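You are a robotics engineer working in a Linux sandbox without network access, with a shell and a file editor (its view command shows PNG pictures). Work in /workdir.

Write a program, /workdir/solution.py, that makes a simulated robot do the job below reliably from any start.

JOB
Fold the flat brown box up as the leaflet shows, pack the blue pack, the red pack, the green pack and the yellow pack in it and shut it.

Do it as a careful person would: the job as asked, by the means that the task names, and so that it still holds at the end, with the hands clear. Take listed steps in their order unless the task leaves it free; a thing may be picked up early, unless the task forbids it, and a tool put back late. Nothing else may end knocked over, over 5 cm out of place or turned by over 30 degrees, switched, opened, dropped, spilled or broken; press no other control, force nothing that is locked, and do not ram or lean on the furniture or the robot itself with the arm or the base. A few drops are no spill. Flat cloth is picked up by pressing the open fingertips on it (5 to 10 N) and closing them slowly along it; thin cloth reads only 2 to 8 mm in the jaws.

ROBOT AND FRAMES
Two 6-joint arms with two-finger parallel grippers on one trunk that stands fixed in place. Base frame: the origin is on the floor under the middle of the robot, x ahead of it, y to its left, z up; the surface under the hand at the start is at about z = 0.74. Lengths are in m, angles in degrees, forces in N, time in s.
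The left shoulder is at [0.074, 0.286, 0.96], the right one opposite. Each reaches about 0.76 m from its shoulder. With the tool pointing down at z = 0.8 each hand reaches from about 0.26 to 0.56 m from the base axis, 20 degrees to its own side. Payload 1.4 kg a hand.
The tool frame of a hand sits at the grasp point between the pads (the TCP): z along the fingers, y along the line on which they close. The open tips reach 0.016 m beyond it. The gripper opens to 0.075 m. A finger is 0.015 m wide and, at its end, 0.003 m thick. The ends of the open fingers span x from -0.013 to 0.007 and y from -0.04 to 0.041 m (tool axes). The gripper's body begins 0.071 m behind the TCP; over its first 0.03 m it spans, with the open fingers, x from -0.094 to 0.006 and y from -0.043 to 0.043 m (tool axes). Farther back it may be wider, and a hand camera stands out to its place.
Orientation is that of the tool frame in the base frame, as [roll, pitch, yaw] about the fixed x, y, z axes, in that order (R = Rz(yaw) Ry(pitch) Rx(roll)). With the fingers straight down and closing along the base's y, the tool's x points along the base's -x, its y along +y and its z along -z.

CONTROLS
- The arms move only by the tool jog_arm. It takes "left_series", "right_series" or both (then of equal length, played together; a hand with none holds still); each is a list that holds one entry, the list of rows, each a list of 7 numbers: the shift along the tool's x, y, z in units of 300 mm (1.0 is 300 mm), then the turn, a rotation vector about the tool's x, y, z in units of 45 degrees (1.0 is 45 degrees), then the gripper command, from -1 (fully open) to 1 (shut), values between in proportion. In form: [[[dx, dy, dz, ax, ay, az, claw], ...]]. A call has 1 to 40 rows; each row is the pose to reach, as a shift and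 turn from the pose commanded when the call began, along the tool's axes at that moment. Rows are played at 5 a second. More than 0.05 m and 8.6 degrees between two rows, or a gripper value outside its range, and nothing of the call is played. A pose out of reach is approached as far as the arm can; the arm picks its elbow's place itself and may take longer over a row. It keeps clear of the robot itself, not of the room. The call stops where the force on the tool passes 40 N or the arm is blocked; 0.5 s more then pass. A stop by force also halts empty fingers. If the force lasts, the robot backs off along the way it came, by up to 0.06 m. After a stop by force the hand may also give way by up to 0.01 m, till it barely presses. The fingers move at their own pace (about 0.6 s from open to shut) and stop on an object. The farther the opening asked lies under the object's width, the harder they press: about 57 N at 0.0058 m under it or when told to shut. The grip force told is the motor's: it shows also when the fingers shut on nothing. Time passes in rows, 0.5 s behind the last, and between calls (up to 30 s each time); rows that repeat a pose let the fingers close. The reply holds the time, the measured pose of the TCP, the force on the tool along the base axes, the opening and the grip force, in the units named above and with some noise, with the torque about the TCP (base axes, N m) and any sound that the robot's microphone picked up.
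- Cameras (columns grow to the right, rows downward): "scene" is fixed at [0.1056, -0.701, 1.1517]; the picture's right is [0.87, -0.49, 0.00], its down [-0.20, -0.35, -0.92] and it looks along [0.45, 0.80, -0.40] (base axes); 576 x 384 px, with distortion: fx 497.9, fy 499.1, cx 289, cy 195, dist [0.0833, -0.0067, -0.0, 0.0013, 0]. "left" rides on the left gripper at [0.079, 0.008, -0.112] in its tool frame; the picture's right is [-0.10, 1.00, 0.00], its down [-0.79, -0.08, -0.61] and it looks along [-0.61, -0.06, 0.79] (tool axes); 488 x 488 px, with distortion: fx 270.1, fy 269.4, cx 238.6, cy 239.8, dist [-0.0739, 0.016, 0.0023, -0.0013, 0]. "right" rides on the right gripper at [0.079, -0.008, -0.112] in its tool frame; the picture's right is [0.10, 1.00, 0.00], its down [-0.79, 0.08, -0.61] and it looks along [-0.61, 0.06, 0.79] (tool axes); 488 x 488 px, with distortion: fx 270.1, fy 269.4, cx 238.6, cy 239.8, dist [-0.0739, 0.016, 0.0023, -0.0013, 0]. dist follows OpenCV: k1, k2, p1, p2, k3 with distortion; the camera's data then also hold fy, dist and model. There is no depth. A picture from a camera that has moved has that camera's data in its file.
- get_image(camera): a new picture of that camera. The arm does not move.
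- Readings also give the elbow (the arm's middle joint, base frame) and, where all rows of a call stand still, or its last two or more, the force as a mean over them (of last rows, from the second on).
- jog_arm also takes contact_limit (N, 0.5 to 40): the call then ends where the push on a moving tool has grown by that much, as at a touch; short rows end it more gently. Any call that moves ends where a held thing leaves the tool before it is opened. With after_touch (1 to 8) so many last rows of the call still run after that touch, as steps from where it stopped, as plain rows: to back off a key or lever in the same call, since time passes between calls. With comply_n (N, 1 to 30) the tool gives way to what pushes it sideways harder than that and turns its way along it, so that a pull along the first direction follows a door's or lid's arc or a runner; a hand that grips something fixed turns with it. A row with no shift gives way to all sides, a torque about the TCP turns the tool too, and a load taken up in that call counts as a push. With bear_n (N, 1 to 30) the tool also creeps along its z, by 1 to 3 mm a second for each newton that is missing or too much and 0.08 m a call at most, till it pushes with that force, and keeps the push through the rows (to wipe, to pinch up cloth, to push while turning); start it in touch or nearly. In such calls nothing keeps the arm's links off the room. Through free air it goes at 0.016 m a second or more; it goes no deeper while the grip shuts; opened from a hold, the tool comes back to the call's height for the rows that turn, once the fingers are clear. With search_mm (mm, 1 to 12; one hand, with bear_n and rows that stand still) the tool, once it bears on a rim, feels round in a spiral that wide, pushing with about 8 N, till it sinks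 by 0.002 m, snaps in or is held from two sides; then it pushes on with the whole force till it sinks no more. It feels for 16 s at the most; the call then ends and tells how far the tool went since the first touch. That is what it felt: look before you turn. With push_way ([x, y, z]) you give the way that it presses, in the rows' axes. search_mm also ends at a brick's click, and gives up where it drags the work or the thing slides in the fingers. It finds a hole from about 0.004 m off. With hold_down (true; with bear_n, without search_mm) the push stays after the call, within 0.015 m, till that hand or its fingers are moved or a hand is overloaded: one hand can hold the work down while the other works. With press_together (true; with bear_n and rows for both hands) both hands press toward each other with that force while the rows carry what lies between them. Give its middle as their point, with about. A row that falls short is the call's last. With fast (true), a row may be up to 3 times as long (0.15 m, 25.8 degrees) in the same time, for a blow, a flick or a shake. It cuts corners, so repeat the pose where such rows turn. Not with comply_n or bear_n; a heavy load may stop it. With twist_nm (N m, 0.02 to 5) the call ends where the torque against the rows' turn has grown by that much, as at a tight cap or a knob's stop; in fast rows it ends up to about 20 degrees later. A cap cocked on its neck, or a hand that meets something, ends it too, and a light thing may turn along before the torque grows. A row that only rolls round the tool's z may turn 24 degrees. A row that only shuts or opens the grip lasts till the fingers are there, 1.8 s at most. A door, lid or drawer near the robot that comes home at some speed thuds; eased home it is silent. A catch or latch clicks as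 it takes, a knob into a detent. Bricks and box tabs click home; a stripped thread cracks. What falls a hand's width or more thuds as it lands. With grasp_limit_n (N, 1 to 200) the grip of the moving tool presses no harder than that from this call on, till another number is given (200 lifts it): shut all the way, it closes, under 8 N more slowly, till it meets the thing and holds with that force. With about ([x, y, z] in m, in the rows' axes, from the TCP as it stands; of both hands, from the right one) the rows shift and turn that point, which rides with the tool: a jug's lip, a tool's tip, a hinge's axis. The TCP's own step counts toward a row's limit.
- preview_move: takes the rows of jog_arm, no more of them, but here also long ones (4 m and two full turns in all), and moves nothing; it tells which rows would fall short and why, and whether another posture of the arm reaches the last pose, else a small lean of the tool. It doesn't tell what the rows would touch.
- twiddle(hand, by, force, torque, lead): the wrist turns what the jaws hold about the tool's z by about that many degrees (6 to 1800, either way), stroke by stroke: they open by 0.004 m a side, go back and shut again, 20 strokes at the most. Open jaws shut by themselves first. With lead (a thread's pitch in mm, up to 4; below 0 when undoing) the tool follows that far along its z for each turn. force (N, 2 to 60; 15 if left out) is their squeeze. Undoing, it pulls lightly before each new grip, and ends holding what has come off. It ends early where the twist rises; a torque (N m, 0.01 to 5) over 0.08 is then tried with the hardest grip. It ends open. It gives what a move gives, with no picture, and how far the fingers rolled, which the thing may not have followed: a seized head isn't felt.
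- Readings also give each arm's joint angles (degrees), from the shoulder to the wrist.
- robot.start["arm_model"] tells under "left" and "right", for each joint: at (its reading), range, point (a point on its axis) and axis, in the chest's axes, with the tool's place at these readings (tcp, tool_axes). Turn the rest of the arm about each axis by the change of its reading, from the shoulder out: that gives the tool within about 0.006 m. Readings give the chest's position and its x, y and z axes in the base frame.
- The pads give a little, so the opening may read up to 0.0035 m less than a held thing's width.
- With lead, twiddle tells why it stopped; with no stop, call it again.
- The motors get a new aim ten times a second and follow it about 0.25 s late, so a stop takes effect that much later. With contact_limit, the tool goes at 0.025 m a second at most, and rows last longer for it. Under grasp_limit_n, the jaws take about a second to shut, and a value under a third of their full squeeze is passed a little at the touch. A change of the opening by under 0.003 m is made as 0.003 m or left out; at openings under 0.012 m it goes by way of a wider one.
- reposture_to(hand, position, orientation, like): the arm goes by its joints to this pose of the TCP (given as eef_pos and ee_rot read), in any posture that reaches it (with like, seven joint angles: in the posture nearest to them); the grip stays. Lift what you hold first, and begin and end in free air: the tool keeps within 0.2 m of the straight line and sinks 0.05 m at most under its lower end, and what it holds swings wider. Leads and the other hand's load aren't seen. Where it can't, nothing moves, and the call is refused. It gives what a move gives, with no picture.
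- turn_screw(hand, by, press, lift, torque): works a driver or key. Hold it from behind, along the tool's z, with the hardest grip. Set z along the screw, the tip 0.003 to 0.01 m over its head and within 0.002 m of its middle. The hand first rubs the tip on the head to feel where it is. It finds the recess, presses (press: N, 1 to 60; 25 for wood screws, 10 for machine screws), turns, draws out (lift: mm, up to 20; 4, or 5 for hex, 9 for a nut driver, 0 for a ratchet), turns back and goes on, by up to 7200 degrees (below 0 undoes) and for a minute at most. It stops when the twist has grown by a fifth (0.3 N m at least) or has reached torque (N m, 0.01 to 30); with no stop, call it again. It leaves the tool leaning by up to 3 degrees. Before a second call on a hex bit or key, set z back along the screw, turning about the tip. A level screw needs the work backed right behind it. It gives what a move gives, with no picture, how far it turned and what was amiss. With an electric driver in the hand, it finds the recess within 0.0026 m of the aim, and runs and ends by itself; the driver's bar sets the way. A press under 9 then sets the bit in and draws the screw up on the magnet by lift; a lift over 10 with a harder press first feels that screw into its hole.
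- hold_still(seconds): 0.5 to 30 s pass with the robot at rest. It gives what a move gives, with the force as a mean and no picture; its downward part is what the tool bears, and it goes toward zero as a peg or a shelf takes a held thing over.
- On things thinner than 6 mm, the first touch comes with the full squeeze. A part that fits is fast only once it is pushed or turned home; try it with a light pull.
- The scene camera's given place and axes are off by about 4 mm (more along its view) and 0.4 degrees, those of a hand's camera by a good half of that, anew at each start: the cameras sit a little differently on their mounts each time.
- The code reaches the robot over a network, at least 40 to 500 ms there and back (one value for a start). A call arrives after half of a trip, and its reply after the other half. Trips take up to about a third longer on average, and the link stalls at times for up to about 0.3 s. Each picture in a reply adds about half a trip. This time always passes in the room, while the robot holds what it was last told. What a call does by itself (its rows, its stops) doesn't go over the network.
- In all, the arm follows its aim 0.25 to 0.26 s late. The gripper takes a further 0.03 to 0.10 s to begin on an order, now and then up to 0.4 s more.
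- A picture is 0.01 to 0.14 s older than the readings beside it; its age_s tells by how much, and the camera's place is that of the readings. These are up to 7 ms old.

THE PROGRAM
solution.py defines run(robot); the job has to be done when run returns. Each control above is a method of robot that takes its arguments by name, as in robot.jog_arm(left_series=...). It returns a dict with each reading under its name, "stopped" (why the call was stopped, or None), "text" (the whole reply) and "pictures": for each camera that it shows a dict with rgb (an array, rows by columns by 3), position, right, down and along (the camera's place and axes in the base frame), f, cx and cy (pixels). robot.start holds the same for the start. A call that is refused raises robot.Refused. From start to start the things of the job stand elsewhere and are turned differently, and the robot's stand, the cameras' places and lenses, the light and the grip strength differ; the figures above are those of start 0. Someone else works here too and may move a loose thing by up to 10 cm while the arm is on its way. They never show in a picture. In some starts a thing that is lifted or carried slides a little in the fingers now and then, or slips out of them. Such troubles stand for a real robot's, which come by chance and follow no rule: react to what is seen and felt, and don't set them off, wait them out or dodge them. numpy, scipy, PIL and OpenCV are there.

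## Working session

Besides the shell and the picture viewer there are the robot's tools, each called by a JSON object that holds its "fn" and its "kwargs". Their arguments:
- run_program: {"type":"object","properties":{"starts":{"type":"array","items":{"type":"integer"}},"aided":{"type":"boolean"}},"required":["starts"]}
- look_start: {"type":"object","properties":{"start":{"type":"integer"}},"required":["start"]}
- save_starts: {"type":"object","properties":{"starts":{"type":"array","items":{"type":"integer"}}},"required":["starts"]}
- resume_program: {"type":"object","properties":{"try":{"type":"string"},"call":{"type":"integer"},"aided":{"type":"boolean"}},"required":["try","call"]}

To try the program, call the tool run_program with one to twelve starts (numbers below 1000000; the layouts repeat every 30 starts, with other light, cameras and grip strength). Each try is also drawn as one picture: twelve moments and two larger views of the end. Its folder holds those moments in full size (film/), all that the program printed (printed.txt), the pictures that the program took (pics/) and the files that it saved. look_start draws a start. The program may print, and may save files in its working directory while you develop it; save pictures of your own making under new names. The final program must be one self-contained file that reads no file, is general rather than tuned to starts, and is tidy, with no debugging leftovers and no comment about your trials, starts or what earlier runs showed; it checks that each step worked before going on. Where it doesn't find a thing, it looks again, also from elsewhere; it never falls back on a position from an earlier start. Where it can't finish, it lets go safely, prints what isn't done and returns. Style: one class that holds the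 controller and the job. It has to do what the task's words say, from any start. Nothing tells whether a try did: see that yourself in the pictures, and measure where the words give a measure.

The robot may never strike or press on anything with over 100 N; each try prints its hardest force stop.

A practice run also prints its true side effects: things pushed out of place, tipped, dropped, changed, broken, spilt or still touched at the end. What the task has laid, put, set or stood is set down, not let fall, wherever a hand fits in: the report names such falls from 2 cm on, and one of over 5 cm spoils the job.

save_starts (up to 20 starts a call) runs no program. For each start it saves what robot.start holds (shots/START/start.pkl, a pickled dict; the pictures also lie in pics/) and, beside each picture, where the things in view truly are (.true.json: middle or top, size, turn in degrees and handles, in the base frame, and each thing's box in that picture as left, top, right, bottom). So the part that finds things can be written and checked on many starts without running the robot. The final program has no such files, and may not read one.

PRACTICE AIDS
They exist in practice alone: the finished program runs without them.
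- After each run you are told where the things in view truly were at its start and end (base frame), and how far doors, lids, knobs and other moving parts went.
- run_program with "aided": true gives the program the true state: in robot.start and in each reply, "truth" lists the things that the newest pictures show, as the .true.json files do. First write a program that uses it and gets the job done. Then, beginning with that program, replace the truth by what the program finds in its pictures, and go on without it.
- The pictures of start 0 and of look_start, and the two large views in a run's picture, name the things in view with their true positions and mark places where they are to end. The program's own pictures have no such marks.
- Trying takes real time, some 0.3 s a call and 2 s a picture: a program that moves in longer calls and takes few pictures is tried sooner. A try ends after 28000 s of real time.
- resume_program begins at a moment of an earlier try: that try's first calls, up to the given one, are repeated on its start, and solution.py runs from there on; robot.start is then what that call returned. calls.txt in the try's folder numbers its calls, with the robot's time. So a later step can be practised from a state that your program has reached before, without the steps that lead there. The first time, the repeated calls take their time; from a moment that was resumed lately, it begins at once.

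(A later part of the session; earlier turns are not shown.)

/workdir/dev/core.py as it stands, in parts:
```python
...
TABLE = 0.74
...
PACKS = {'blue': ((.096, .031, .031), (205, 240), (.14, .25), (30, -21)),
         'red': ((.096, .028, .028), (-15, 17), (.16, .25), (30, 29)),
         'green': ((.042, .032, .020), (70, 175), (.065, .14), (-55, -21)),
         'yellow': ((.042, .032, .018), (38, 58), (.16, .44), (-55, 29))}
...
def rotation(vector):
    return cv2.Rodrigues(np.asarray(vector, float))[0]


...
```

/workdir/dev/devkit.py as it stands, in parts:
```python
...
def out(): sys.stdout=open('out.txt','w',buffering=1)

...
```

{"fn": "run_program", "kwargs": {"starts": [63,66,69,72,73,77,78,79,82,83], "aided": true}}

```text
start 63: the program ran to its end; ended at 1384 s after 640 calls; force stops 1, the hardest at 40 N; side effects: none; picture: runs/097_start63/film.png
truly, at the start (base frame, m): flat brown box middle [0.463, 0.147, 0.741], turned -2.0 degrees; blue pack middle [0.45, -0.101, 0.755], turned 168.0 degrees; flat brown box inside top [0.463, 0.149, 0.743], turned -2.0 degrees; red pack middle [0.664, -0.182, 0.754], turned 59.0 degrees; green pack middle [0.379, -0.196, 0.75], turned -75.0 degrees; yellow pack middle [0.549, -0.13, 0.749], turned -102.0 degrees; flat brown box left side middle [0.344, 0.15, 0.741], turned to 0.0 degrees (shut 90.0, open 0.0); flat brown box left front ear middle [0.342, 0.051, 0.741], turned to -0.0 degrees (shut 90.0, open 0.0); flat brown box left back ear middle [0.347, 0.246, 0.741], turned to 0.0 degrees (shut 90.0, open 0.0); flat brown box front wall middle [0.461, 0.05, 0.741], turned to -0.0 degrees (shut 90.0, open 0.0); flat brown box wall top middle [0.46, 0.025, 0.741], turned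 to -0.0 degrees (shut 90.0, open 0.0); flat brown box inner wall middle [0.459, -0.001, 0.741], turned to 0.0 degrees (shut 90.0, open 0.0); flat brown box back wall middle [0.466, 0.244, 0.741], turned to -0.0 degrees (shut 90.0, open 0.0); flat brown box left lid wing middle [0.359, 0.341, 0.741], turned to 0.0 degrees (shut 90.0, open 0.0); flat brown box lid middle [0.468, 0.335, 0.741], turned to 0.0 degrees (shut 90.0, open 0.0); flat brown box right side middle [0.582, 0.144, 0.741], turned to 0.0 degrees (shut 90.0, open 0.0)
truly, at the end (base frame, m): flat brown box middle [0.425, 0.173, 0.741], turned 0.0 degrees; flat brown box inside top [0.425, 0.175, 0.743], turned 0.0 degrees; flat brown box left back ear middle [0.354, 0.244, 0.764], turned to 89.6 degrees (shut 90.0, open 0.0); flat brown box back wall middle [0.425, 0.248, 0.764], turned to 87.5 degrees (shut 90.0, open 0.0); flat brown box left lid wing middle [0.337, 0.178, 0.766], turned to 101.5 degrees (shut 90.0, open 0.0); flat brown box lid middle [0.425, 0.18, 0.783], turned to 95.2 degrees (shut 90.0, open 0.0); flat brown box left side middle [0.329, 0.173, 0.764], turned to 89.7 degrees (shut 90.0, open 0.0); flat brown box wall top middle [0.425, 0.102, 0.787], turned to 77.8 degrees (shut 90.0, open 0.0); flat brown box right side middle [0.522, 0.173, 0.764], turned to 89.7 degrees (shut 90.0, open 0.0); flat brown box inner wall middle [0.425, 0.106, 0.766], turned to 101.1 degrees (shut 90.0, open 0.0); flat brown box front wall middle [0.425, 0.099, 0.764], turned to 89.5 degrees (shut 90.0, open 0.0)
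truly, parts that move: flat brown box left side turns from 90 (shut) to 0 (open) degrees: 0 at the start, 0 to 148.2 on the way, 89.7 at the end; flat brown box left front ear turns from 90 (shut) to 0 (open) degrees: -0 at the start, -27.8 to 136.5 on the way, 89.6 at the end; flat brown box left back ear turns from 90 (shut) to 0 (open) degrees: 0 at the start, -27.8 to 153 on the way, 89.6 at the end; flat brown box front wall turns from 90 (shut) to 0 (open) degrees: -0 at the start, -0.1 to 91.5 on the way, 89.5 at the end; flat brown box wall top turns from 90 (shut) to 0 (open) degrees: -0 at the start, -0.5 to 79.9 on the way, 77.8 at the end; flat brown box inner wall turns from 90 (shut) to 0 (open) degrees: 0 at the start, 0 to 123.4 on the way, 101.1 at the end; flat brown box back wall turns from 90 (shut) to 0 (open) degrees: -0 at the start, -0.6 to 90.6 on the way, 87.5 at the end; flat brown box left lid wing turns from 90 (shut) to 0 (open) degrees: 0 at the start, 0 to 172 on the way, 101.5 at the end

start 66: the program ran to its end; ended at 1142 s after 524 calls; force stops 0; side effects: none; picture: runs/097_start66/film.png
truly, at the start (base frame, m): flat brown box middle [0.376, 0.165, 0.741], turned -12.0 degrees; blue pack middle [0.266, -0.101, 0.755], turned 66.0 degrees; flat brown box inside top [0.376, 0.167, 0.743], turned -12.0 degrees; red pack middle [0.392, -0.208, 0.754], turned -58.0 degrees; green pack middle [0.487, -0.051, 0.75], turned 49.0 degrees; yellow pack middle [0.514, -0.158, 0.749], turned -35.0 degrees; flat brown box left side middle [0.259, 0.19, 0.741], turned to 0.0 degrees (shut 90.0, open 0.0); flat brown box left front ear middle [0.239, 0.093, 0.741], turned to -0.0 degrees (shut 90.0, open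 0.0); flat brown box inner wall middle [0.345, 0.02, 0.741], turned to 0.0 degrees (shut 90.0, open 0.0); flat brown box front wall middle [0.356, 0.07, 0.741], turned to -0.0 degrees (shut 90.0, open 0.0); flat brown box wall top middle [0.35, 0.045, 0.741], turned to -0.0 degrees (shut 90.0, open 0.0); flat brown box left back ear middle [0.28, 0.284, 0.741], turned to 0.0 degrees (shut 90.0, open 0.0); flat brown box back wall middle [0.396, 0.26, 0.741], turned to -0.0 degrees (shut 90.0, open 0.0); flat brown box right side middle [0.492, 0.14, 0.741], turned to 0.0 degrees (shut 90.0, open 0.0); flat brown box right front ear middle [0.471, 0.043, 0.741], turned to -0.0 degrees (shut 90.0, open 0.0); flat brown box left lid wing middle [0.309, 0.375, 0.741], turned to 0.0 degrees (shut 90.0, open 0.0)
truly, at the end (base frame, m): flat brown box middle [0.428, 0.189, 0.741], turned 0.0 degrees; flat brown box inside top [0.428, 0.19, 0.743], turned 0.0 degrees; flat brown box left back ear middle [0.358, 0.26, 0.764], turned to 89.4 degrees (shut 90.0, open 0.0); flat brown box back wall middle [0.429, 0.264, 0.764], turned to 87.4 degrees (shut 90.0, open 0.0); flat brown box left lid wing middle [0.34, 0.194, 0.766], turned to 101.2 degrees (shut 90.0, open 0.0); flat brown box left side middle [0.332, 0.189, 0.764], turned to 90.5 degrees (shut 90.0, open 0.0); flat brown box lid middle [0.428, 0.196, 0.783], turned to 95.3 degrees (shut 90.0, open 0.0); flat brown box wall top middle [0.428, 0.118, 0.787], turned to 78.2 degrees (shut 90.0, open 0.0); flat brown box right side middle [0.525, 0.189, 0.764], turned to 89.7 degrees (shut 90.0, open 0.0); flat brown box inner wall middle [0.428, 0.121, 0.766], turned to 100.7 degrees (shut 90.0, open 0.0); flat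 brown box front wall middle [0.428, 0.114, 0.764], turned to 89.5 degrees (shut 90.0, open 0.0); leaflet middle [0.649, 0.238, 0.873], turned -91.0 degrees
truly, parts that move: flat brown box left side turns from 90 (shut) to 0 (open) degrees: 0 at the start, 0 to 149.2 on the way, 90.5 at the end; flat brown box left front ear turns from 90 (shut) to 0 (open) degrees: -0 at the start, -29.6 to 140.2 on the way, 89.6 at the end; flat brown box inner wall turns from 90 (shut) to 0 (open) degrees: 0 at the start, 0 to 122.1 on the way, 100.7 at the end; flat brown box front wall turns from 90 (shut) to 0 (open) degrees: -0 at the start, -0.1 to 91.3 on the way, 89.5 at the end; flat brown box wall top turns from 90 (shut) to 0 (open) degrees: -0 at the start, -0 to 80.1 on the way, 78.2 at the end; flat brown box left back ear turns from 90 (shut) to 0 (open) degrees: 0 at the start, -30 to 153 on the way, 89.4 at the end; flat brown box back wall turns from 90 (shut) to 0 (open) degrees: -0 at the start, -0.6 to 90.6 on the way, 87.4 at the end; flat brown box right side turns from 90 (shut) to 0 (open) degrees: 0 at the start, 0 to 140.1 on the way, 89.7 at the end

start 69: the program ran to its end; ended at 1175 s after 534 calls; force stops 0; side effects: none; picture: runs/097_start69/film.png
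truly, at the start (base frame, m): flat brown box middle [0.475, 0.093, 0.741], turned 9.0 degrees; blue pack middle [0.586, -0.176, 0.755], turned 123.0 degrees; flat brown box inside top [0.474, 0.095, 0.743], turned 9.0 degrees; red pack middle [0.44, -0.226, 0.754], turned -90.0 degrees; green pack middle [0.595, -0.289, 0.75], turned -20.0 degrees; yellow pack middle [0.75, -0.247, 0.749], turned 48.0 degrees; flat brown box left side middle [0.357, 0.075, 0.741], turned to 0.0 degrees (shut 90.0, open 0.0); flat brown box left front ear middle [0.373, -0.024, 0.741], turned to -0.0 degrees (shut 90.0, open 0.0); flat brown box left back ear middle [0.342, 0.17, 0.741], turned to 0.0 degrees (shut 90.0, open 0.0); flat brown box front wall middle [0.49, -0.003, 0.741], turned to -0.0 degrees (shut 90.0, open 0.0); flat brown box left lid wing middle [0.337, 0.265, 0.741], turned to 0.0 degrees (shut 90.0, open 0.0); flat brown box wall top middle [0.494, -0.028, 0.741], turned to -0.0 degrees (shut 90.0, open 0.0); flat brown box back wall middle [0.46, 0.189, 0.741], turned to -0.0 degrees (shut 90.0, open 0.0); flat brown box inner wall middle [0.498, -0.053, 0.741], turned to 0.0 degrees (shut 90.0, open 0.0); flat brown box lid middle [0.445, 0.279, 0.741], turned to -0.0 degrees (shut 90.0, open 0.0); flat brown box right side middle [0.592, 0.112, 0.741], turned to 0.0 degrees (shut 90.0, open 0.0)
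truly, at the end (base frame, m): flat brown box inside top [0.422, 0.181, 0.743], turned -2.0 degrees; flat brown box left back ear middle [0.353, 0.253, 0.764], turned to 89.4 degrees (shut 90.0, open 0.0); flat brown box back wall middle [0.425, 0.255, 0.764], turned to 87.5 degrees (shut 90.0, open 0.0); flat brown box left lid wing middle [0.334, 0.188, 0.766], turned to 101.5 degrees (shut 90.0, open 0.0); flat brown box left side middle [0.326, 0.183, 0.764], turned to 90.2 degrees (shut 90.0, open 0.0); flat brown box lid middle [0.422, 0.187, 0.783], turned to 95.2 degrees (shut 90.0, open 0.0); flat brown box wall top middle [0.419, 0.109, 0.787], turned to 78.1 degrees (shut 90.0, open 0.0); flat brown box right side middle [0.519, 0.176, 0.764], turned to 89.7 degrees (shut 90.0, open 0.0); flat brown box inner wall middle [0.42, 0.113, 0.766], turned to 100.8 degrees (shut 90.0, open 0.0); flat brown box front wall middle [0.419, 0.106, 0.764], turned to 89.5 degrees (shut 90.0, open 0.0)
truly, parts that move: flat brown box left side turns from 90 (shut) to 0 (open) degrees: 0 at the start, 0 to 143 on the way, 90.2 at the end; flat brown box left front ear turns from 90 (shut) to 0 (open) degrees: -0 at the start, -18.8 to 134.8 on the way, 89.6 at the end; flat brown box left back ear turns from 90 (shut) to 0 (open) degrees: 0 at the start, -18.7 to 152.4 on the way, 89.4 at the end; flat brown box front wall turns from 90 (shut) to 0 (open) degrees: -0 at the start, -0.1 to 91.5 on the way, 89.5 at the end; flat brown box left lid wing turns from 90 (shut) to 0 (open) degrees: 0 at the start, 0 to 172 on the way, 101.5 at the end; flat brown box wall top turns from 90 (shut) to 0 (open) degrees: -0 at the start, -0 to 79.9 on the way, 78.1 at the end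; flat brown box back wall turns from 90 (shut) to 0 (open) degrees: -0 at the start, -0.6 to 90.6 on the way, 87.5 at the end; flat brown box inner wall turns from 90 (shut) to 0 (open) degrees: 0 at the start, 0 to 122.2 on the way, 100.8 at the end

start 72: the program ran to its end; ended at 1189 s after 545 calls; force stops 0; side effects: none; picture: runs/097_start72/film.png
truly, at the start (base frame, m): flat brown box middle [0.434, 0.06, 0.741], turned -6.0 degrees; blue pack middle [0.308, -0.255, 0.755], turned 132.0 degrees; flat brown box inside top [0.434, 0.062, 0.743], turned -6.0 degrees; red pack middle [0.574, -0.11, 0.754], turned 68.0 degrees; green pack middle [0.426, -0.224, 0.75], turned 37.0 degrees; yellow pack middle [0.595, -0.311, 0.749], turned 161.0 degrees; flat brown box left side middle [0.316, 0.073, 0.741], turned to 0.0 degrees (shut 90.0, open 0.0); flat brown box left front ear middle [0.305, -0.025, 0.741], turned to -0.0 degrees (shut 90.0, open 0.0); flat brown box inner wall middle [0.417, -0.087, 0.741], turned to 0.0 degrees (shut 90.0, open 0.0); flat brown box left back ear middle [0.327, 0.169, 0.741], turned to 0.0 degrees (shut 90.0, open 0.0); flat brown box wall top middle [0.42, -0.062, 0.741], turned to -0.0 degrees (shut 90.0, open 0.0); flat brown box front wall middle [0.423, -0.036, 0.741], turned to -0.0 degrees (shut 90.0, open 0.0); flat brown box back wall middle [0.445, 0.156, 0.741], turned to -0.0 degrees (shut 90.0, open 0.0); flat brown box left lid wing middle [0.347, 0.262, 0.741], turned to 0.0 degrees (shut 90.0, open 0.0); flat brown box right front ear middle [0.541, -0.052, 0.741], turned to -0.0 degrees (shut 90.0, open 0.0); flat brown box lid middle [0.455, 0.247, 0.741], turned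 to 0.0 degrees (shut 90.0, open 0.0)
truly, at the end (base frame, m): flat brown box inside top [0.417, 0.198, 0.743], turned -1.0 degrees; flat brown box left back ear middle [0.347, 0.269, 0.764], turned to 89.4 degrees (shut 90.0, open 0.0); flat brown box back wall middle [0.419, 0.272, 0.764], turned to 87.4 degrees (shut 90.0, open 0.0); flat brown box left lid wing middle [0.328, 0.203, 0.766], turned to 100.6 degrees (shut 90.0, open 0.0); flat brown box lid middle [0.417, 0.204, 0.783], turned to 95.3 degrees (shut 90.0, open 0.0); flat brown box left side middle [0.32, 0.199, 0.764], turned to 89.7 degrees (shut 90.0, open 0.0); flat brown box wall top middle [0.415, 0.126, 0.787], turned to 79.1 degrees (shut 90.0, open 0.0); flat brown box right side middle [0.513, 0.194, 0.764], turned to 89.7 degrees (shut 90.0, open 0.0); flat brown box inner wall middle [0.415, 0.129, 0.766], turned to 99.8 degrees (shut 90.0, open 0.0); flat brown box front wall middle [0.415, 0.122, 0.764], turned to 89.5 degrees (shut 90.0, open 0.0)
truly, parts that move: flat brown box left side turns from 90 (shut) to 0 (open) degrees: 0 at the start, 0 to 145.9 on the way, 89.7 at the end; flat brown box left front ear turns from 90 (shut) to 0 (open) degrees: -0 at the start, -5.3 to 139.3 on the way, 89.6 at the end; flat brown box inner wall turns from 90 (shut) to 0 (open) degrees: 0 at the start, 0 to 124.1 on the way, 99.8 at the end; flat brown box left back ear turns from 90 (shut) to 0 (open) degrees: 0 at the start, -21.4 to 155.3 on the way, 89.4 at the end; flat brown box wall top turns from 90 (shut) to 0 (open) degrees: -0 at the start, -0 to 81 on the way, 79.1 at the end; flat brown box front wall turns from 90 (shut) to 0 (open) degrees: -0 at the start, -0.2 to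 91.4 on the way, 89.5 at the end; flat brown box back wall turns from 90 (shut) to 0 (open) degrees: -0 at the start, -0.6 to 90.6 on the way, 87.4 at the end; flat brown box left lid wing turns from 90 (shut) to 0 (open) degrees: 0 at the start, 0 to 172 on the way, 100.6 at the end

start 73: the program ran to its end; ended at 1199 s after 530 calls; force stops 1, the hardest at 45 N; side effects: none; picture: runs/097_start73/film.png
truly, at the start (base frame, m): flat brown box middle [0.476, 0.086, 0.741], turned -19.0 degrees; blue pack middle [0.367, -0.182, 0.755], turned 73.0 degrees; flat brown box inside top [0.476, 0.087, 0.743], turned -19.0 degrees; red pack middle [0.495, -0.178, 0.754], turned -128.0 degrees; green pack middle [0.641, -0.147, 0.75], turned -13.0 degrees; yellow pack middle [0.688, -0.081, 0.749], turned 136.0 degrees; flat brown box left front ear middle [0.331, 0.031, 0.741], turned to -0.0 degrees (shut 90.0, open 0.0); flat brown box inner wall middle [0.427, -0.054, 0.741], turned to 0.0 degrees (shut 90.0, open 0.0); flat brown box left side middle [0.363, 0.125, 0.741], turned to 0.0 degrees (shut 90.0, open 0.0); flat brown box wall top middle [0.435, -0.03, 0.741], turned to -0.0 degrees (shut 90.0, open 0.0); flat brown box front wall middle [0.444, -0.006, 0.741], turned to -0.0 degrees (shut 90.0, open 0.0); flat brown box left back ear middle [0.395, 0.216, 0.741], turned to 0.0 degrees (shut 90.0, open 0.0); flat brown box right front ear middle [0.555, -0.047, 0.741], turned to -0.0 degrees (shut 90.0, open 0.0); flat brown box back wall middle [0.507, 0.177, 0.741], turned to -0.0 degrees (shut 90.0, open 0.0); flat brown box left lid wing middle [0.435, 0.302, 0.741], turned to 0.0 degrees (shut 90.0, open 0.0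); flat brown box right side middle [0.588, 0.047, 0.741], turned to 0.0 degrees (shut 90.0, open 0.0)
truly, at the end (base frame, m): flat brown box inside top [0.422, 0.182, 0.743], turned -1.0 degrees; flat brown box left back ear middle [0.352, 0.253, 0.764], turned to 89.4 degrees (shut 90.0, open 0.0); flat brown box back wall middle [0.423, 0.255, 0.764], turned to 87.5 degrees (shut 90.0, open 0.0); flat brown box left lid wing middle [0.333, 0.187, 0.766], turned to 102.0 degrees (shut 90.0, open 0.0); flat brown box left side middle [0.325, 0.182, 0.764], turned to 89.8 degrees (shut 90.0, open 0.0); flat brown box lid middle [0.422, 0.187, 0.783], turned to 95.3 degrees (shut 90.0, open 0.0); flat brown box wall top middle [0.42, 0.109, 0.787], turned to 77.4 degrees (shut 90.0, open 0.0); flat brown box right side middle [0.518, 0.179, 0.764], turned to 89.7 degrees (shut 90.0, open 0.0); flat brown box inner wall middle [0.42, 0.113, 0.766], turned to 101.5 degrees (shut 90.0, open 0.0); flat brown box front wall middle [0.42, 0.106, 0.764], turned to 89.5 degrees (shut 90.0, open 0.0)
truly, parts that move: flat brown box left front ear turns from 90 (shut) to 0 (open) degrees: -0 at the start, -26.8 to 137.7 on the way, 89.6 at the end; flat brown box inner wall turns from 90 (shut) to 0 (open) degrees: 0 at the start, 0 to 124.4 on the way, 101.5 at the end; flat brown box left side turns from 90 (shut) to 0 (open) degrees: 0 at the start, 0 to 145.9 on the way, 89.8 at the end; flat brown box wall top turns from 90 (shut) to 0 (open) degrees: -0 at the start, -0 to 79.5 on the way, 77.4 at the end; flat brown box front wall turns from 90 (shut) to 0 (open) degrees: -0 at the start, -0.1 to 91.4 on the way, 89.5 at the end; flat brown box left back ear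 turns from 90 (shut) to 0 (open) degrees: 0 at the start, -26.9 to 152.2 on the way, 89.4 at the end; flat brown box right front ear turns from 90 (shut) to 0 (open) degrees: -0 at the start, -10.5 to 137.2 on the way, 89.6 at the end; flat brown box back wall turns from 90 (shut) to 0 (open) degrees: -0 at the start, -0.3 to 90.6 on the way, 87.5 at the end

start 77: the program ran to its end; ended at 1153 s after 572 calls; force stops 0; side effects: none; picture: runs/097_start77/film.png
truly, at the start (base frame, m): flat brown box middle [0.441, 0.08, 0.741], turned 10.0 degrees; blue pack middle [0.666, -0.133, 0.755], turned 75.0 degrees; flat brown box inside top [0.441, 0.081, 0.743], turned 10.0 degrees; red pack middle [0.438, -0.145, 0.754], turned -161.0 degrees; green pack middle [0.532, -0.23, 0.75], turned -23.0 degrees; yellow pack middle [0.305, -0.158, 0.749], turned 62.0 degrees; flat brown box left side middle [0.324, 0.059, 0.741], turned to 0.0 degrees (shut 90.0, open 0.0); flat brown box left front ear middle [0.341, -0.039, 0.741], turned to -0.0 degrees (shut 90.0, open 0.0); flat brown box left back ear middle [0.307, 0.153, 0.741], turned to 0.0 degrees (shut 90.0, open 0.0); flat brown box front wall middle [0.458, -0.015, 0.741], turned to -0.0 degrees (shut 90.0, open 0.0); flat brown box back wall middle [0.424, 0.175, 0.741], turned to -0.0 degrees (shut 90.0, open 0.0); flat brown box wall top middle [0.463, -0.041, 0.741], turned to -0.0 degrees (shut 90.0, open 0.0); flat brown box left lid wing middle [0.3, 0.249, 0.741], turned to 0.0 degrees (shut 90.0, open 0.0); flat brown box inner wall middle [0.467, -0.066, 0.741], turned to 0.0 degrees (shut 90.0, open 0.0); flat brown box lid middle [0.408, 0.265, 0.741], turned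 to 0.0 degrees (shut 90.0, open 0.0); flat brown box right side middle [0.558, 0.101, 0.741], turned to 0.0 degrees (shut 90.0, open 0.0)
truly, at the end (base frame, m): flat brown box middle [0.429, 0.179, 0.741], turned -1.0 degrees; flat brown box inside top [0.429, 0.181, 0.743], turned -1.0 degrees; flat brown box left back ear middle [0.359, 0.252, 0.764], turned to 89.4 degrees (shut 90.0, open 0.0); flat brown box back wall middle [0.43, 0.255, 0.764], turned to 87.4 degrees (shut 90.0, open 0.0); flat brown box left lid wing middle [0.34, 0.186, 0.766], turned to 100.0 degrees (shut 90.0, open 0.0); flat brown box lid middle [0.429, 0.186, 0.783], turned to 95.3 degrees (shut 90.0, open 0.0); flat brown box left side middle [0.333, 0.181, 0.764], turned to 90.2 degrees (shut 90.0, open 0.0); flat brown box wall top middle [0.428, 0.108, 0.787], turned to 78.9 degrees (shut 90.0, open 0.0); flat brown box right side middle [0.526, 0.178, 0.764], turned to 89.7 degrees (shut 90.0, open 0.0); flat brown box inner wall middle [0.428, 0.112, 0.766], turned to 100.0 degrees (shut 90.0, open 0.0); flat brown box front wall middle [0.428, 0.105, 0.764], turned to 89.5 degrees (shut 90.0, open 0.0)
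truly, parts that move: flat brown box left side turns from 90 (shut) to 0 (open) degrees: 0 at the start, 0 to 150.6 on the way, 90.2 at the end; flat brown box left front ear turns from 90 (shut) to 0 (open) degrees: -0 at the start, -35.1 to 140.7 on the way, 89.6 at the end; flat brown box left back ear turns from 90 (shut) to 0 (open) degrees: 0 at the start, -35.6 to 160.7 on the way, 89.4 at the end; flat brown box front wall turns from 90 (shut) to 0 (open) degrees: -0 at the start, -0.1 to 91.5 on the way, 89.5 at the end; flat brown box back wall turns from 90 (shut) to 0 (open) degrees: -0 at the start, -0.2 to 90.8 on the way, 87.4 at the end; flat brown box wall top turns from 90 (shut) to 0 (open) degrees: -0 at the start, -0 to 80.8 on the way, 78.9 at the end; flat brown box left lid wing turns from 90 (shut) to 0 (open) degrees: 0 at the start, 0 to 172 on the way, 100 at the end; flat brown box inner wall turns from 90 (shut) to 0 (open) degrees: 0 at the start, 0 to 124.1 on the way, 100 at the end

start 78: the program ran to its end; ended at 1119 s after 539 calls; force stops 0; side effects: none; picture: runs/097_start78/film.png
truly, at the start (base frame, m): flat brown box middle [0.534, 0.173, 0.741], turned 43.0 degrees; blue pack middle [0.476, -0.214, 0.755], turned -79.0 degrees; flat brown box inside top [0.533, 0.174, 0.743], turned 43.0 degrees; red pack middle [0.636, -0.15, 0.754], turned -145.0 degrees; green pack middle [0.419, -0.021, 0.75], turned -106.0 degrees; yellow pack middle [0.534, -0.322, 0.749], turned 162.0 degrees; flat brown box left back ear middle [0.381, 0.163, 0.741], turned to 0.0 degrees (shut 90.0, open 0.0); flat brown box left lid wing middle [0.324, 0.24, 0.741], turned to 0.0 degrees (shut 90.0, open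 0.0); flat brown box left side middle [0.446, 0.092, 0.741], turned to 0.0 degrees (shut 90.0, open 0.0); flat brown box back wall middle [0.469, 0.244, 0.741], turned to -0.0 degrees (shut 90.0, open 0.0); flat brown box lid middle [0.407, 0.311, 0.741], turned to -0.0 degrees (shut 90.0, open 0.0); flat brown box lid flap middle [0.348, 0.376, 0.741], turned to 0.0 degrees (shut 90.0, open 0.0); flat brown box left front ear middle [0.513, 0.019, 0.741], turned to -0.0 degrees (shut 90.0, open 0.0); flat brown box front wall middle [0.599, 0.101, 0.741], turned to -0.0 degrees (shut 90.0, open 0.0); flat brown box right back ear middle [0.557, 0.324, 0.741], turned to 0.0 degrees (shut 90.0, open 0.0); flat brown box right lid wing middle [0.485, 0.387, 0.741], turned to 0.0 degrees (shut 90.0, open 0.0)
truly, at the end (base frame, m): flat brown box inside top [0.423, 0.177, 0.743], turned 1.0 degrees; flat brown box left back ear middle [0.351, 0.246, 0.764], turned to 89.4 degrees (shut 90.0, open 0.0); flat brown box back wall middle [0.422, 0.251, 0.764], turned to 87.4 degrees (shut 90.0, open 0.0); flat brown box left lid wing middle [0.334, 0.18, 0.766], turned to 100.8 degrees (shut 90.0, open 0.0); flat brown box lid middle [0.423, 0.183, 0.783], turned to 95.2 degrees (shut 90.0, open 0.0); flat brown box left side middle [0.326, 0.175, 0.764], turned to 89.7 degrees (shut 90.0, open 0.0); flat brown box wall top middle [0.424, 0.105, 0.787], turned to 80.2 degrees (shut 90.0, open 0.0); flat brown box right side middle [0.52, 0.177, 0.764], turned to 89.7 degrees (shut 90.0, open 0.0); flat brown box inner wall middle [0.424, 0.109, 0.766], turned to 98.8 degrees (shut 90.0, open 0.0); flat brown box front wall middle [0.424, 0.101, 0.764], turned to 89.4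 degrees (shut 90.0, open 0.0)
truly, parts that move: flat brown box left back ear turns from 90 (shut) to 0 (open) degrees: 0 at the start, -43 to 157.2 on the way, 89.4 at the end; flat brown box left lid wing turns from 90 (shut) to 0 (open) degrees: 0 at the start, 0 to 172 on the way, 100.8 at the end; flat brown box left side turns from 90 (shut) to 0 (open) degrees: 0 at the start, 0 to 152.8 on the way, 89.7 at the end; flat brown box back wall turns from 90 (shut) to 0 (open) degrees: -0 at the start, -0.1 to 90.6 on the way, 87.4 at the end; flat brown box lid turns from 90 (shut) to 0 (open) degrees: -0 at the start, -0.7 to 95.2 on the way, 95.2 at the end; flat brown box lid flap turns from 90 (shut) to 0 (open) degrees: 0 at the start, 0 to 132.7 on the way, 84.5 at the end; flat brown box left front ear turns from 90 (shut) to 0 (open) degrees: -0 at the start, -42.5 to 140.6 on the way, 89.6 at the end; flat brown box front wall turns from 90 (shut) to 0 (open) degrees: -0 at the start, -0.1 to 91.7 on the way, 89.4 at the end

start 79: the program ran to its end; ended at 1224 s after 567 calls; force stops 1, the hardest at 40 N; side effects: none; picture: runs/097_start79/film.png
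truly, at the start (base frame, m): flat brown box middle [0.394, 0.084, 0.741], turned 19.0 degrees; blue pack middle [0.364, -0.342, 0.755], turned 23.0 degrees; flat brown box inside top [0.393, 0.085, 0.743], turned 19.0 degrees; red pack middle [0.341, -0.231, 0.754], turned 98.0 degrees; green pack middle [0.547, -0.213, 0.75], turned -35.0 degrees; yellow pack middle [0.505, -0.089, 0.749], turned 0.0 degrees; flat brown box left side middle [0.281, 0.045, 0.741], turned to 0.0 degrees (shut 90.0, open 0.0); flat brown box left back ear middle [0.25, 0.136, 0.741], turned to 0.0 degrees (shut 90.0, open 0.0); flat brown box left front ear middle [0.313, -0.049, 0.741], turned to -0.0 degrees (shut 90.0, open 0.0); flat brown box back wall middle [0.363, 0.175, 0.741], turned to -0.0 degrees (shut 90.0, open 0.0); flat brown box front wall middle [0.425, -0.008, 0.741], turned to -0.0 degrees (shut 90.0, open 0.0); flat brown box wall top middle [0.434, -0.032, 0.741], turned to -0.0 degrees (shut 90.0, open 0.0); flat brown box left lid wing middle [0.229, 0.229, 0.741], turned to 0.0 degrees (shut 90.0, open 0.0); flat brown box inner wall middle [0.442, -0.056, 0.741], turned to 0.0 degrees (shut 90.0, open 0.0); flat brown box lid middle [0.333, 0.262, 0.741], turned to -0.0 degrees (shut 90.0, open 0.0); flat brown box right side middle [0.507, 0.122, 0.741], turned to 0.0 degrees (shut 90.0, open 0.0)
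truly, at the end (base frame, m): flat brown box inside top [0.422, 0.181, 0.743], turned -2.0 degrees; flat brown box left back ear middle [0.353, 0.252, 0.764], turned to 89.4 degrees (shut 90.0, open 0.0); flat brown box back wall middle [0.424, 0.254, 0.764], turned to 87.4 degrees (shut 90.0, open 0.0); flat brown box left lid wing middle [0.333, 0.186, 0.766], turned to 101.2 degrees (shut 90.0, open 0.0); flat brown box lid middle [0.422, 0.186, 0.783], turned to 95.3 degrees (shut 90.0, open 0.0); flat brown box left side middle [0.325, 0.182, 0.764], turned to 90.1 degrees (shut 90.0, open 0.0); flat brown box wall top middle [0.42, 0.108, 0.787], turned to 77.7 degrees (shut 90.0, open 0.0); flat brown box right side middle [0.518, 0.176, 0.764], turned to 89.7 degrees (shut 90.0, open 0.0); flat brown box inner wall middle [0.42, 0.112, 0.766], turned to 101.2 degrees (shut 90.0, open 0.0); flat brown box front wall middle [0.419, 0.105, 0.764], turned to 89.5 degrees (shut 90.0, open 0.0)
truly, parts that move: flat brown box left side turns from 90 (shut) to 0 (open) degrees: 0 at the start, 0 to 147.2 on the way, 90.1 at the end; flat brown box left back ear turns from 90 (shut) to 0 (open) degrees: 0 at the start, -25.7 to 154.6 on the way, 89.4 at the end; flat brown box left front ear turns from 90 (shut) to 0 (open) degrees: -0 at the start, -25.4 to 150.9 on the way, 89.6 at the end; flat brown box back wall turns from 90 (shut) to 0 (open) degrees: -0 at the start, -0.6 to 90.6 on the way, 87.4 at the end; flat brown box front wall turns from 90 (shut) to 0 (open) degrees: -0 at the start, -0.1 to 91.4 on the way, 89.5 at the end; flat brown box wall top turns from 90 (shut) to 0 (open) degrees: -0 at the start, -0 to 79.7 on the way, 77.7 at the end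; flat brown box left lid wing turns from 90 (shut) to 0 (open) degrees: 0 at the start, 0 to 172 on the way, 101.2 at the end; flat brown box inner wall turns from 90 (shut) to 0 (open) degrees: 0 at the start, 0 to 121.8 on the way, 101.2 at the end

start 82: the program ran to its end; ended at 1198 s after 542 calls; force stops 0; side effects: none; picture: runs/097_start82/film.png
truly, at the start (base frame, m): flat brown box middle [0.453, 0.222, 0.741], turned -10.0 degrees; blue pack middle [0.416, -0.017, 0.755], turned -114.0 degrees; flat brown box inside top [0.453, 0.224, 0.743], turned -10.0 degrees; red pack middle [0.445, -0.123, 0.754], turned -6.0 degrees; green pack middle [0.553, -0.019, 0.75], turned -137.0 degrees; yellow pack middle [0.619, -0.138, 0.749], turned 158.0 degrees; flat brown box left front ear middle [0.319, 0.144, 0.741], turned to -0.0 degrees (shut 90.0, open 0.0); flat brown box left side middle [0.336, 0.242, 0.741], turned to 0.0 degrees (shut 90.0, open 0.0); flat brown box front wall middle [0.437, 0.127, 0.741], turned to -0.0 degrees (shut 90.0, open 0.0); flat brown box wall top middle [0.433, 0.101, 0.741], turned to -0.0 degrees (shut 90.0, open 0.0); flat brown box inner wall middle [0.428, 0.076, 0.741], turned to 0.0 degrees (shut 90.0, open 0.0); flat brown box left back ear middle [0.352, 0.337, 0.741], turned to 0.0 degrees (shut 90.0, open 0.0); flat brown box back wall middle [0.469, 0.317, 0.741], turned to -0.0 degrees (shut 90.0, open 0.0); flat brown box right front ear middle [0.554, 0.104, 0.741], turned to -0.0 degrees (shut 90.0, open 0.0); flat brown box right side middle [0.571, 0.202, 0.741], turned to 0.0 degrees (shut 90.0, open 0.0); flat brown box right back ear middle [0.587, 0.297, 0.741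], turned to 0.0 degrees (shut 90.0, open 0.0)
truly, at the end (base frame, m): flat brown box left back ear middle [0.373, 0.249, 0.764], turned to 89.4 degrees (shut 90.0, open 0.0); flat brown box back wall middle [0.444, 0.249, 0.764], turned to 87.4 degrees (shut 90.0, open 0.0); flat brown box left lid wing middle [0.352, 0.184, 0.766], turned to 101.2 degrees (shut 90.0, open 0.0); flat brown box left side middle [0.344, 0.179, 0.764], turned to 89.7 degrees (shut 90.0, open 0.0); flat brown box lid middle [0.441, 0.181, 0.783], turned to 95.3 degrees (shut 90.0, open 0.0); flat brown box wall top middle [0.437, 0.103, 0.787], turned to 77.9 degrees (shut 90.0, open 0.0); flat brown box inner wall middle [0.437, 0.107, 0.766], turned to 101.0 degrees (shut 90.0, open 0.0); flat brown box right side middle [0.537, 0.169, 0.764], turned to 89.7 degrees (shut 90.0, open 0.0); flat brown box front wall middle [0.437, 0.1, 0.764], turned to 89.5 degrees (shut 90.0, open 0.0)
truly, parts that move: flat brown box left front ear turns from 90 (shut) to 0 (open) degrees: -0 at the start, -31.4 to 136.7 on the way, 89.6 at the end; flat brown box left side turns from 90 (shut) to 0 (open) degrees: 0 at the start, 0 to 149.6 on the way, 89.7 at the end; flat brown box front wall turns from 90 (shut) to 0 (open) degrees: -0 at the start, -1.9 to 91.4 on the way, 89.5 at the end; flat brown box wall top turns from 90 (shut) to 0 (open) degrees: -0 at the start, -0 to 80 on the way, 77.9 at the end; flat brown box inner wall turns from 90 (shut) to 0 (open) degrees: 0 at the start, 0 to 124.7 on the way, 101 at the end; flat brown box left back ear turns from 90 (shut) to 0 (open) degrees: 0 at the start, -31.9 to 154 on the way, 89.4 at the end; flat brown box back wall turns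 from 90 (shut) to 0 (open) degrees: -0 at the start, -0.4 to 90.6 on the way, 87.4 at the end; flat brown box right front ear turns from 90 (shut) to 0 (open) degrees: -0 at the start, -12.9 to 137.5 on the way, 89.6 at the end

start 83: the program ran to its end; ended at 1176 s after 516 calls; force stops 0; side effects: none; picture: runs/097_start83/film.png
truly, at the start (base frame, m): flat brown box middle [0.496, 0.146, 0.741], turned -172.0 degrees; blue pack middle [0.513, -0.234, 0.755], turned -163.0 degrees; flat brown box inside top [0.496, 0.144, 0.743], turned -172.0 degrees; red pack middle [0.436, -0.333, 0.754], turned 69.0 degrees; green pack middle [0.678, -0.323, 0.75], turned -90.0 degrees; yellow pack middle [0.621, -0.192, 0.749], turned 38.0 degrees; flat brown box right side middle [0.378, 0.129, 0.741], turned to 0.0 degrees (shut 90.0, open 0.0); flat brown box right back ear middle [0.392, 0.034, 0.741], turned to 0.0 degrees (shut 90.0, open 0.0); flat brown box right front ear middle [0.364, 0.228, 0.741], turned to -0.0 degrees (shut 90.0, open 0.0); flat brown box right lid wing middle [0.415, -0.058, 0.741], turned to 0.0 degrees (shut 90.0, open 0.0); flat brown box back wall middle [0.509, 0.05, 0.741], turned to -0.0 degrees (shut 90.0, open 0.0); flat brown box front wall middle [0.482, 0.242, 0.741], turned to -0.0 degrees (shut 90.0, open 0.0); flat brown box wall top middle [0.478, 0.268, 0.741], turned to -0.0 degrees (shut 90.0, open 0.0); flat brown box inner wall middle [0.475, 0.293, 0.741], turned to 0.0 degrees (shut 90.0, open 0.0); flat brown box lid middle [0.522, -0.04, 0.741], turned to 0.0 degrees (shut 90.0, open 0.0); flat brown box left side middle [0.614, 0.163, 0.741], turned to 0.0 degrees (shut 90.0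, open 0.0)
truly, at the end (base frame, m): flat brown box inside top [0.418, 0.17, 0.743], turned -3.0 degrees; flat brown box left back ear middle [0.351, 0.244, 0.764], turned to 89.6 degrees (shut 90.0, open 0.0); flat brown box back wall middle [0.422, 0.244, 0.764], turned to 87.5 degrees (shut 90.0, open 0.0); flat brown box left lid wing middle [0.329, 0.179, 0.766], turned to 101.1 degrees (shut 90.0, open 0.0); flat brown box left side middle [0.321, 0.174, 0.764], turned to 89.7 degrees (shut 90.0, open 0.0); flat brown box lid middle [0.418, 0.176, 0.783], turned to 95.2 degrees (shut 90.0, open 0.0); flat brown box wall top middle [0.413, 0.098, 0.787], turned to 78.9 degrees (shut 90.0, open 0.0); flat brown box right side middle [0.514, 0.163, 0.764], turned to 89.7 degrees (shut 90.0, open 0.0); flat brown box inner wall middle [0.413, 0.102, 0.766], turned to 100.0 degrees (shut 90.0, open 0.0); flat brown box front wall middle [0.413, 0.094, 0.764], turned to 89.5 degrees (shut 90.0, open 0.0)
truly, parts that move: flat brown box right side turns from 90 (shut) to 0 (open) degrees: 0 at the start, 0 to 148.5 on the way, 89.7 at the end; flat brown box right back ear turns from 90 (shut) to 0 (open) degrees: 0 at the start, -28.6 to 152.7 on the way, 90.1 at the end; flat brown box right front ear turns from 90 (shut) to 0 (open) degrees: -0 at the start, -28.2 to 139.8 on the way, 89.6 at the end; flat brown box right lid wing turns from 90 (shut) to 0 (open) degrees: 0 at the start, 0 to 172 on the way, 91.2 at the end; flat brown box back wall turns from 90 (shut) to 0 (open) degrees: -0 at the start, -0.5 to 90.6 on the way, 87.5 at the end; flat brown box front wall turns from 90 (shut) to 0 (open) degrees: -0 at the start, -1.1 to 91.5 on the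 way, 89.5 at the end; flat brown box wall top turns from 90 (shut) to 0 (open) degrees: -0 at the start, -0 to 79.9 on the way, 78.9 at the end; flat brown box inner wall turns from 90 (shut) to 0 (open) degrees: 0 at the start, 0 to 123.2 on the way, 100 at the end
```

```bash
cd /workdir; ./s 097 'TROUBLE|Interrupted|Not done' 130 14; cat > dev/p38.py <<'E'
import sys; sys.path.insert(0,'/workdir/dev')
from devkit import *
# true places of the packs in the box's frame when the lid was about to be closed
for d in sorted(glob.glob('/workdir/runs/%s*'%sys.argv[1])):
    m=re.findall(r'MARK (\d+) before close',open(d+'/out.txt').read())
    if not m: print(d,'no close'); continue
    T=pickle.load(open(d+'/mark_%03d.pkl'%int(m[0]),'rb'))['truth']; bx=T['flat brown box']; R=rotation(Z*np.radians(bx['yaw']))
    print(d[-11:],int(m[0]),bx['n'],' | '.join('%s %s %d %s n%d'%(k[0],((np.array(T[k+' pack']['centre'])-[*bx['centre'][:2],TABLE])@R*1e3).round().astype(int),(T[k+' pack']['yaw']-bx['yaw']+90)%180-90,T[k+' pack']['tilt'],T[k+' pack']['n']) for k in PACKS))
E
cd dev; python3 p38.py 097; python3 p38.py 091
```

```text
## runs/097_start63
 TROUBLE 277 a move was cut short: stopped in row 2 (right hand): the force on the tool passed its limit at 40 N (the readings are
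 TROUBLE 310 the two walls are not in the fingers
 TROUBLE 392 a move was cut short: stopped in row 2 (left hand): the arm was blocked; the commanded pose is now the measured one
 TROUBLE 525 the red pack is not where it was
 TROUBLE 529 the red pack is not where it was
## runs/097_start66
## runs/097_start69
## runs/097_start72
## runs/097_start73
 TROUBLE 100 a move was cut short: stopped in row 2 (left hand): the force on the tool passed its limit at 45 N (the readings are 
## runs/097_start77
 TROUBLE 311 a move was cut short: stopped in row 2 (left hand): the arm was blocked; the commanded pose is now the measured one
 TROUBLE 483 the red pack is not where it was put
## runs/097_start78
## runs/097_start79
 TROUBLE 183 a move was cut short: stopped in row 5 (left hand): the force on the tool passed its limit at 40 N (the readings are 
 TROUBLE 469 the red pack is not where it was put
 TROUBLE 492 the green pack was missed
## runs/097_start82
 TROUBLE 26 a move was cut short: stopped in row 25 (left hand): the arm was blocked; the commanded pose is now the measured one
 TROUBLE 313 a move was cut short: stopped in row 1 (left hand): the arm was blocked; the commanded pose is now the measured one
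## runs/097_start83
 TROUBLE 100 a move was cut short: stopped in row 2 (left hand): the arm was blocked; the commanded pose is now the measured one
 TROUBLE 291 a move was cut short: stopped in row 2 (left hand): the arm was blocked; the commanded pose is now the measured one
097_start63 602 602 b [ 29 -21  18] 0 0 n602 | r [27 29 17] 0 0 n602 | g [-57 -21  13] 0 0 n602 | y [-59  30  12] 0 0 n602
097_start66 492 492 b [ 28 -20  18] 1 0 n492 | r [29 28 17] 0 0 n492 | g [-54 -22  13] 0 0 n492 | y [-54  28  12] 0 0 n492
097_start69 494 494 b [ 32 -19  18] 0 0 n494 | r [28 31 17] 0 0 n494 | g [-53 -21  13] 0 0 n494 | y [-60  30  12] 0 0 n494
097_start72 493 493 b [ 32 -19  18] 0 0 n493 | r [29 30 17] 0 0 n493 | g [-56 -20  13] -1 0 n493 | y [-56  29  12] -1 0 n493
097_start73 492 492 b [ 32 -20  18] 0 0 n492 | r [32 29 17] 0 0 n492 | g [-52 -20  13] -1 0 n492 | y [-50  30  12] 0 0 n492
097_start77 534 534 b [ 25 -23  18] 0 0 n534 | r [28 27 17] -1 0 n534 | g [-55 -19  13] -1 0 n534 | y [-59  29  12] -1 0 n534
097_start78 499 499 b [ 28 -19  18] 0 0 n499 | r [27 31 17] -1 0 n499 | g [-60 -16  13] 0 0 n499 | y [-51  31  12] -1 0 n499
097_start79 535 535 b [ 29 -20  18] 0 0 n535 | r [23 31 17] 1 0 n535 | g [-56 -17  13] 1 0 n535 | y [-59  31  12] 1 0 n535
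097_start82 508 508 b [ 28 -21  18] 1 0 n508 | r [32 29 17] 1 0 n508 | g [-58 -21  13] 0 0 n508 | y [-58  29  12] 1 0 n508
097_start83 482 482 b [ 29 -19  18] 0 0 n482 | r [30 31 17] 0 0 n482 | g [-59 -20  13] 0 0 n482 | y [-56  30  12] 1 0 n482
091_start32 511 511 b [ 29 -21  18] 1 0 n511 | r [28 27 17] 0 0 n511 | g [-56 -21  13] 0 0 n511 | y [-52  27  12] 0 0 n511
091_start34 517 517 b [ 30 -21  18] -1 0 n517 | r [30 29 17] 0 0 n517 | g [-53 -21  13] -1 0 n517 | y [-53  29  12] 0 0 n517
091_start35 475 475 b [ 31 -21  18] 0 0 n475 | r [29 30 17] 0 0 n475 | g [-55 -22  13] 0 0 n475 | y [-61  29  12] 1 0 n475
/workdir/runs/091_start45 no close
091_start46 517 517 b [ 34 -18  18] 0 0 n517 | r [26 30 17] 1 0 n517 | g [-55 -18  13] 0 0 n517 | y [-57  31  12] 1 0 n517
/workdir/runs/091_start50 no close
091_start55 461 461 b [ 30 -19  18] 1 0 n461 | r [29 29 17] -1 0 n461 | g [-58 -21  13] 0 0 n461 | y [-55  29  12] 0 0 n461
/workdir/runs/091_start57 no close
091_start58 472 472 b [ 29 -20  18] 1 0 n472 | r [27 30 17] 1 0 n472 | g [-61 -19  13] 1 0 n472 | y [-59  32  12] 1 0 n472
091_start59 490 490 b [ 33 -21  18] 0 0 n490 | r [30 30 17] 0 0 n490 | g [-53 -18  13] 0 0 n490 | y [-52  30  12] 0 0 n490
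```

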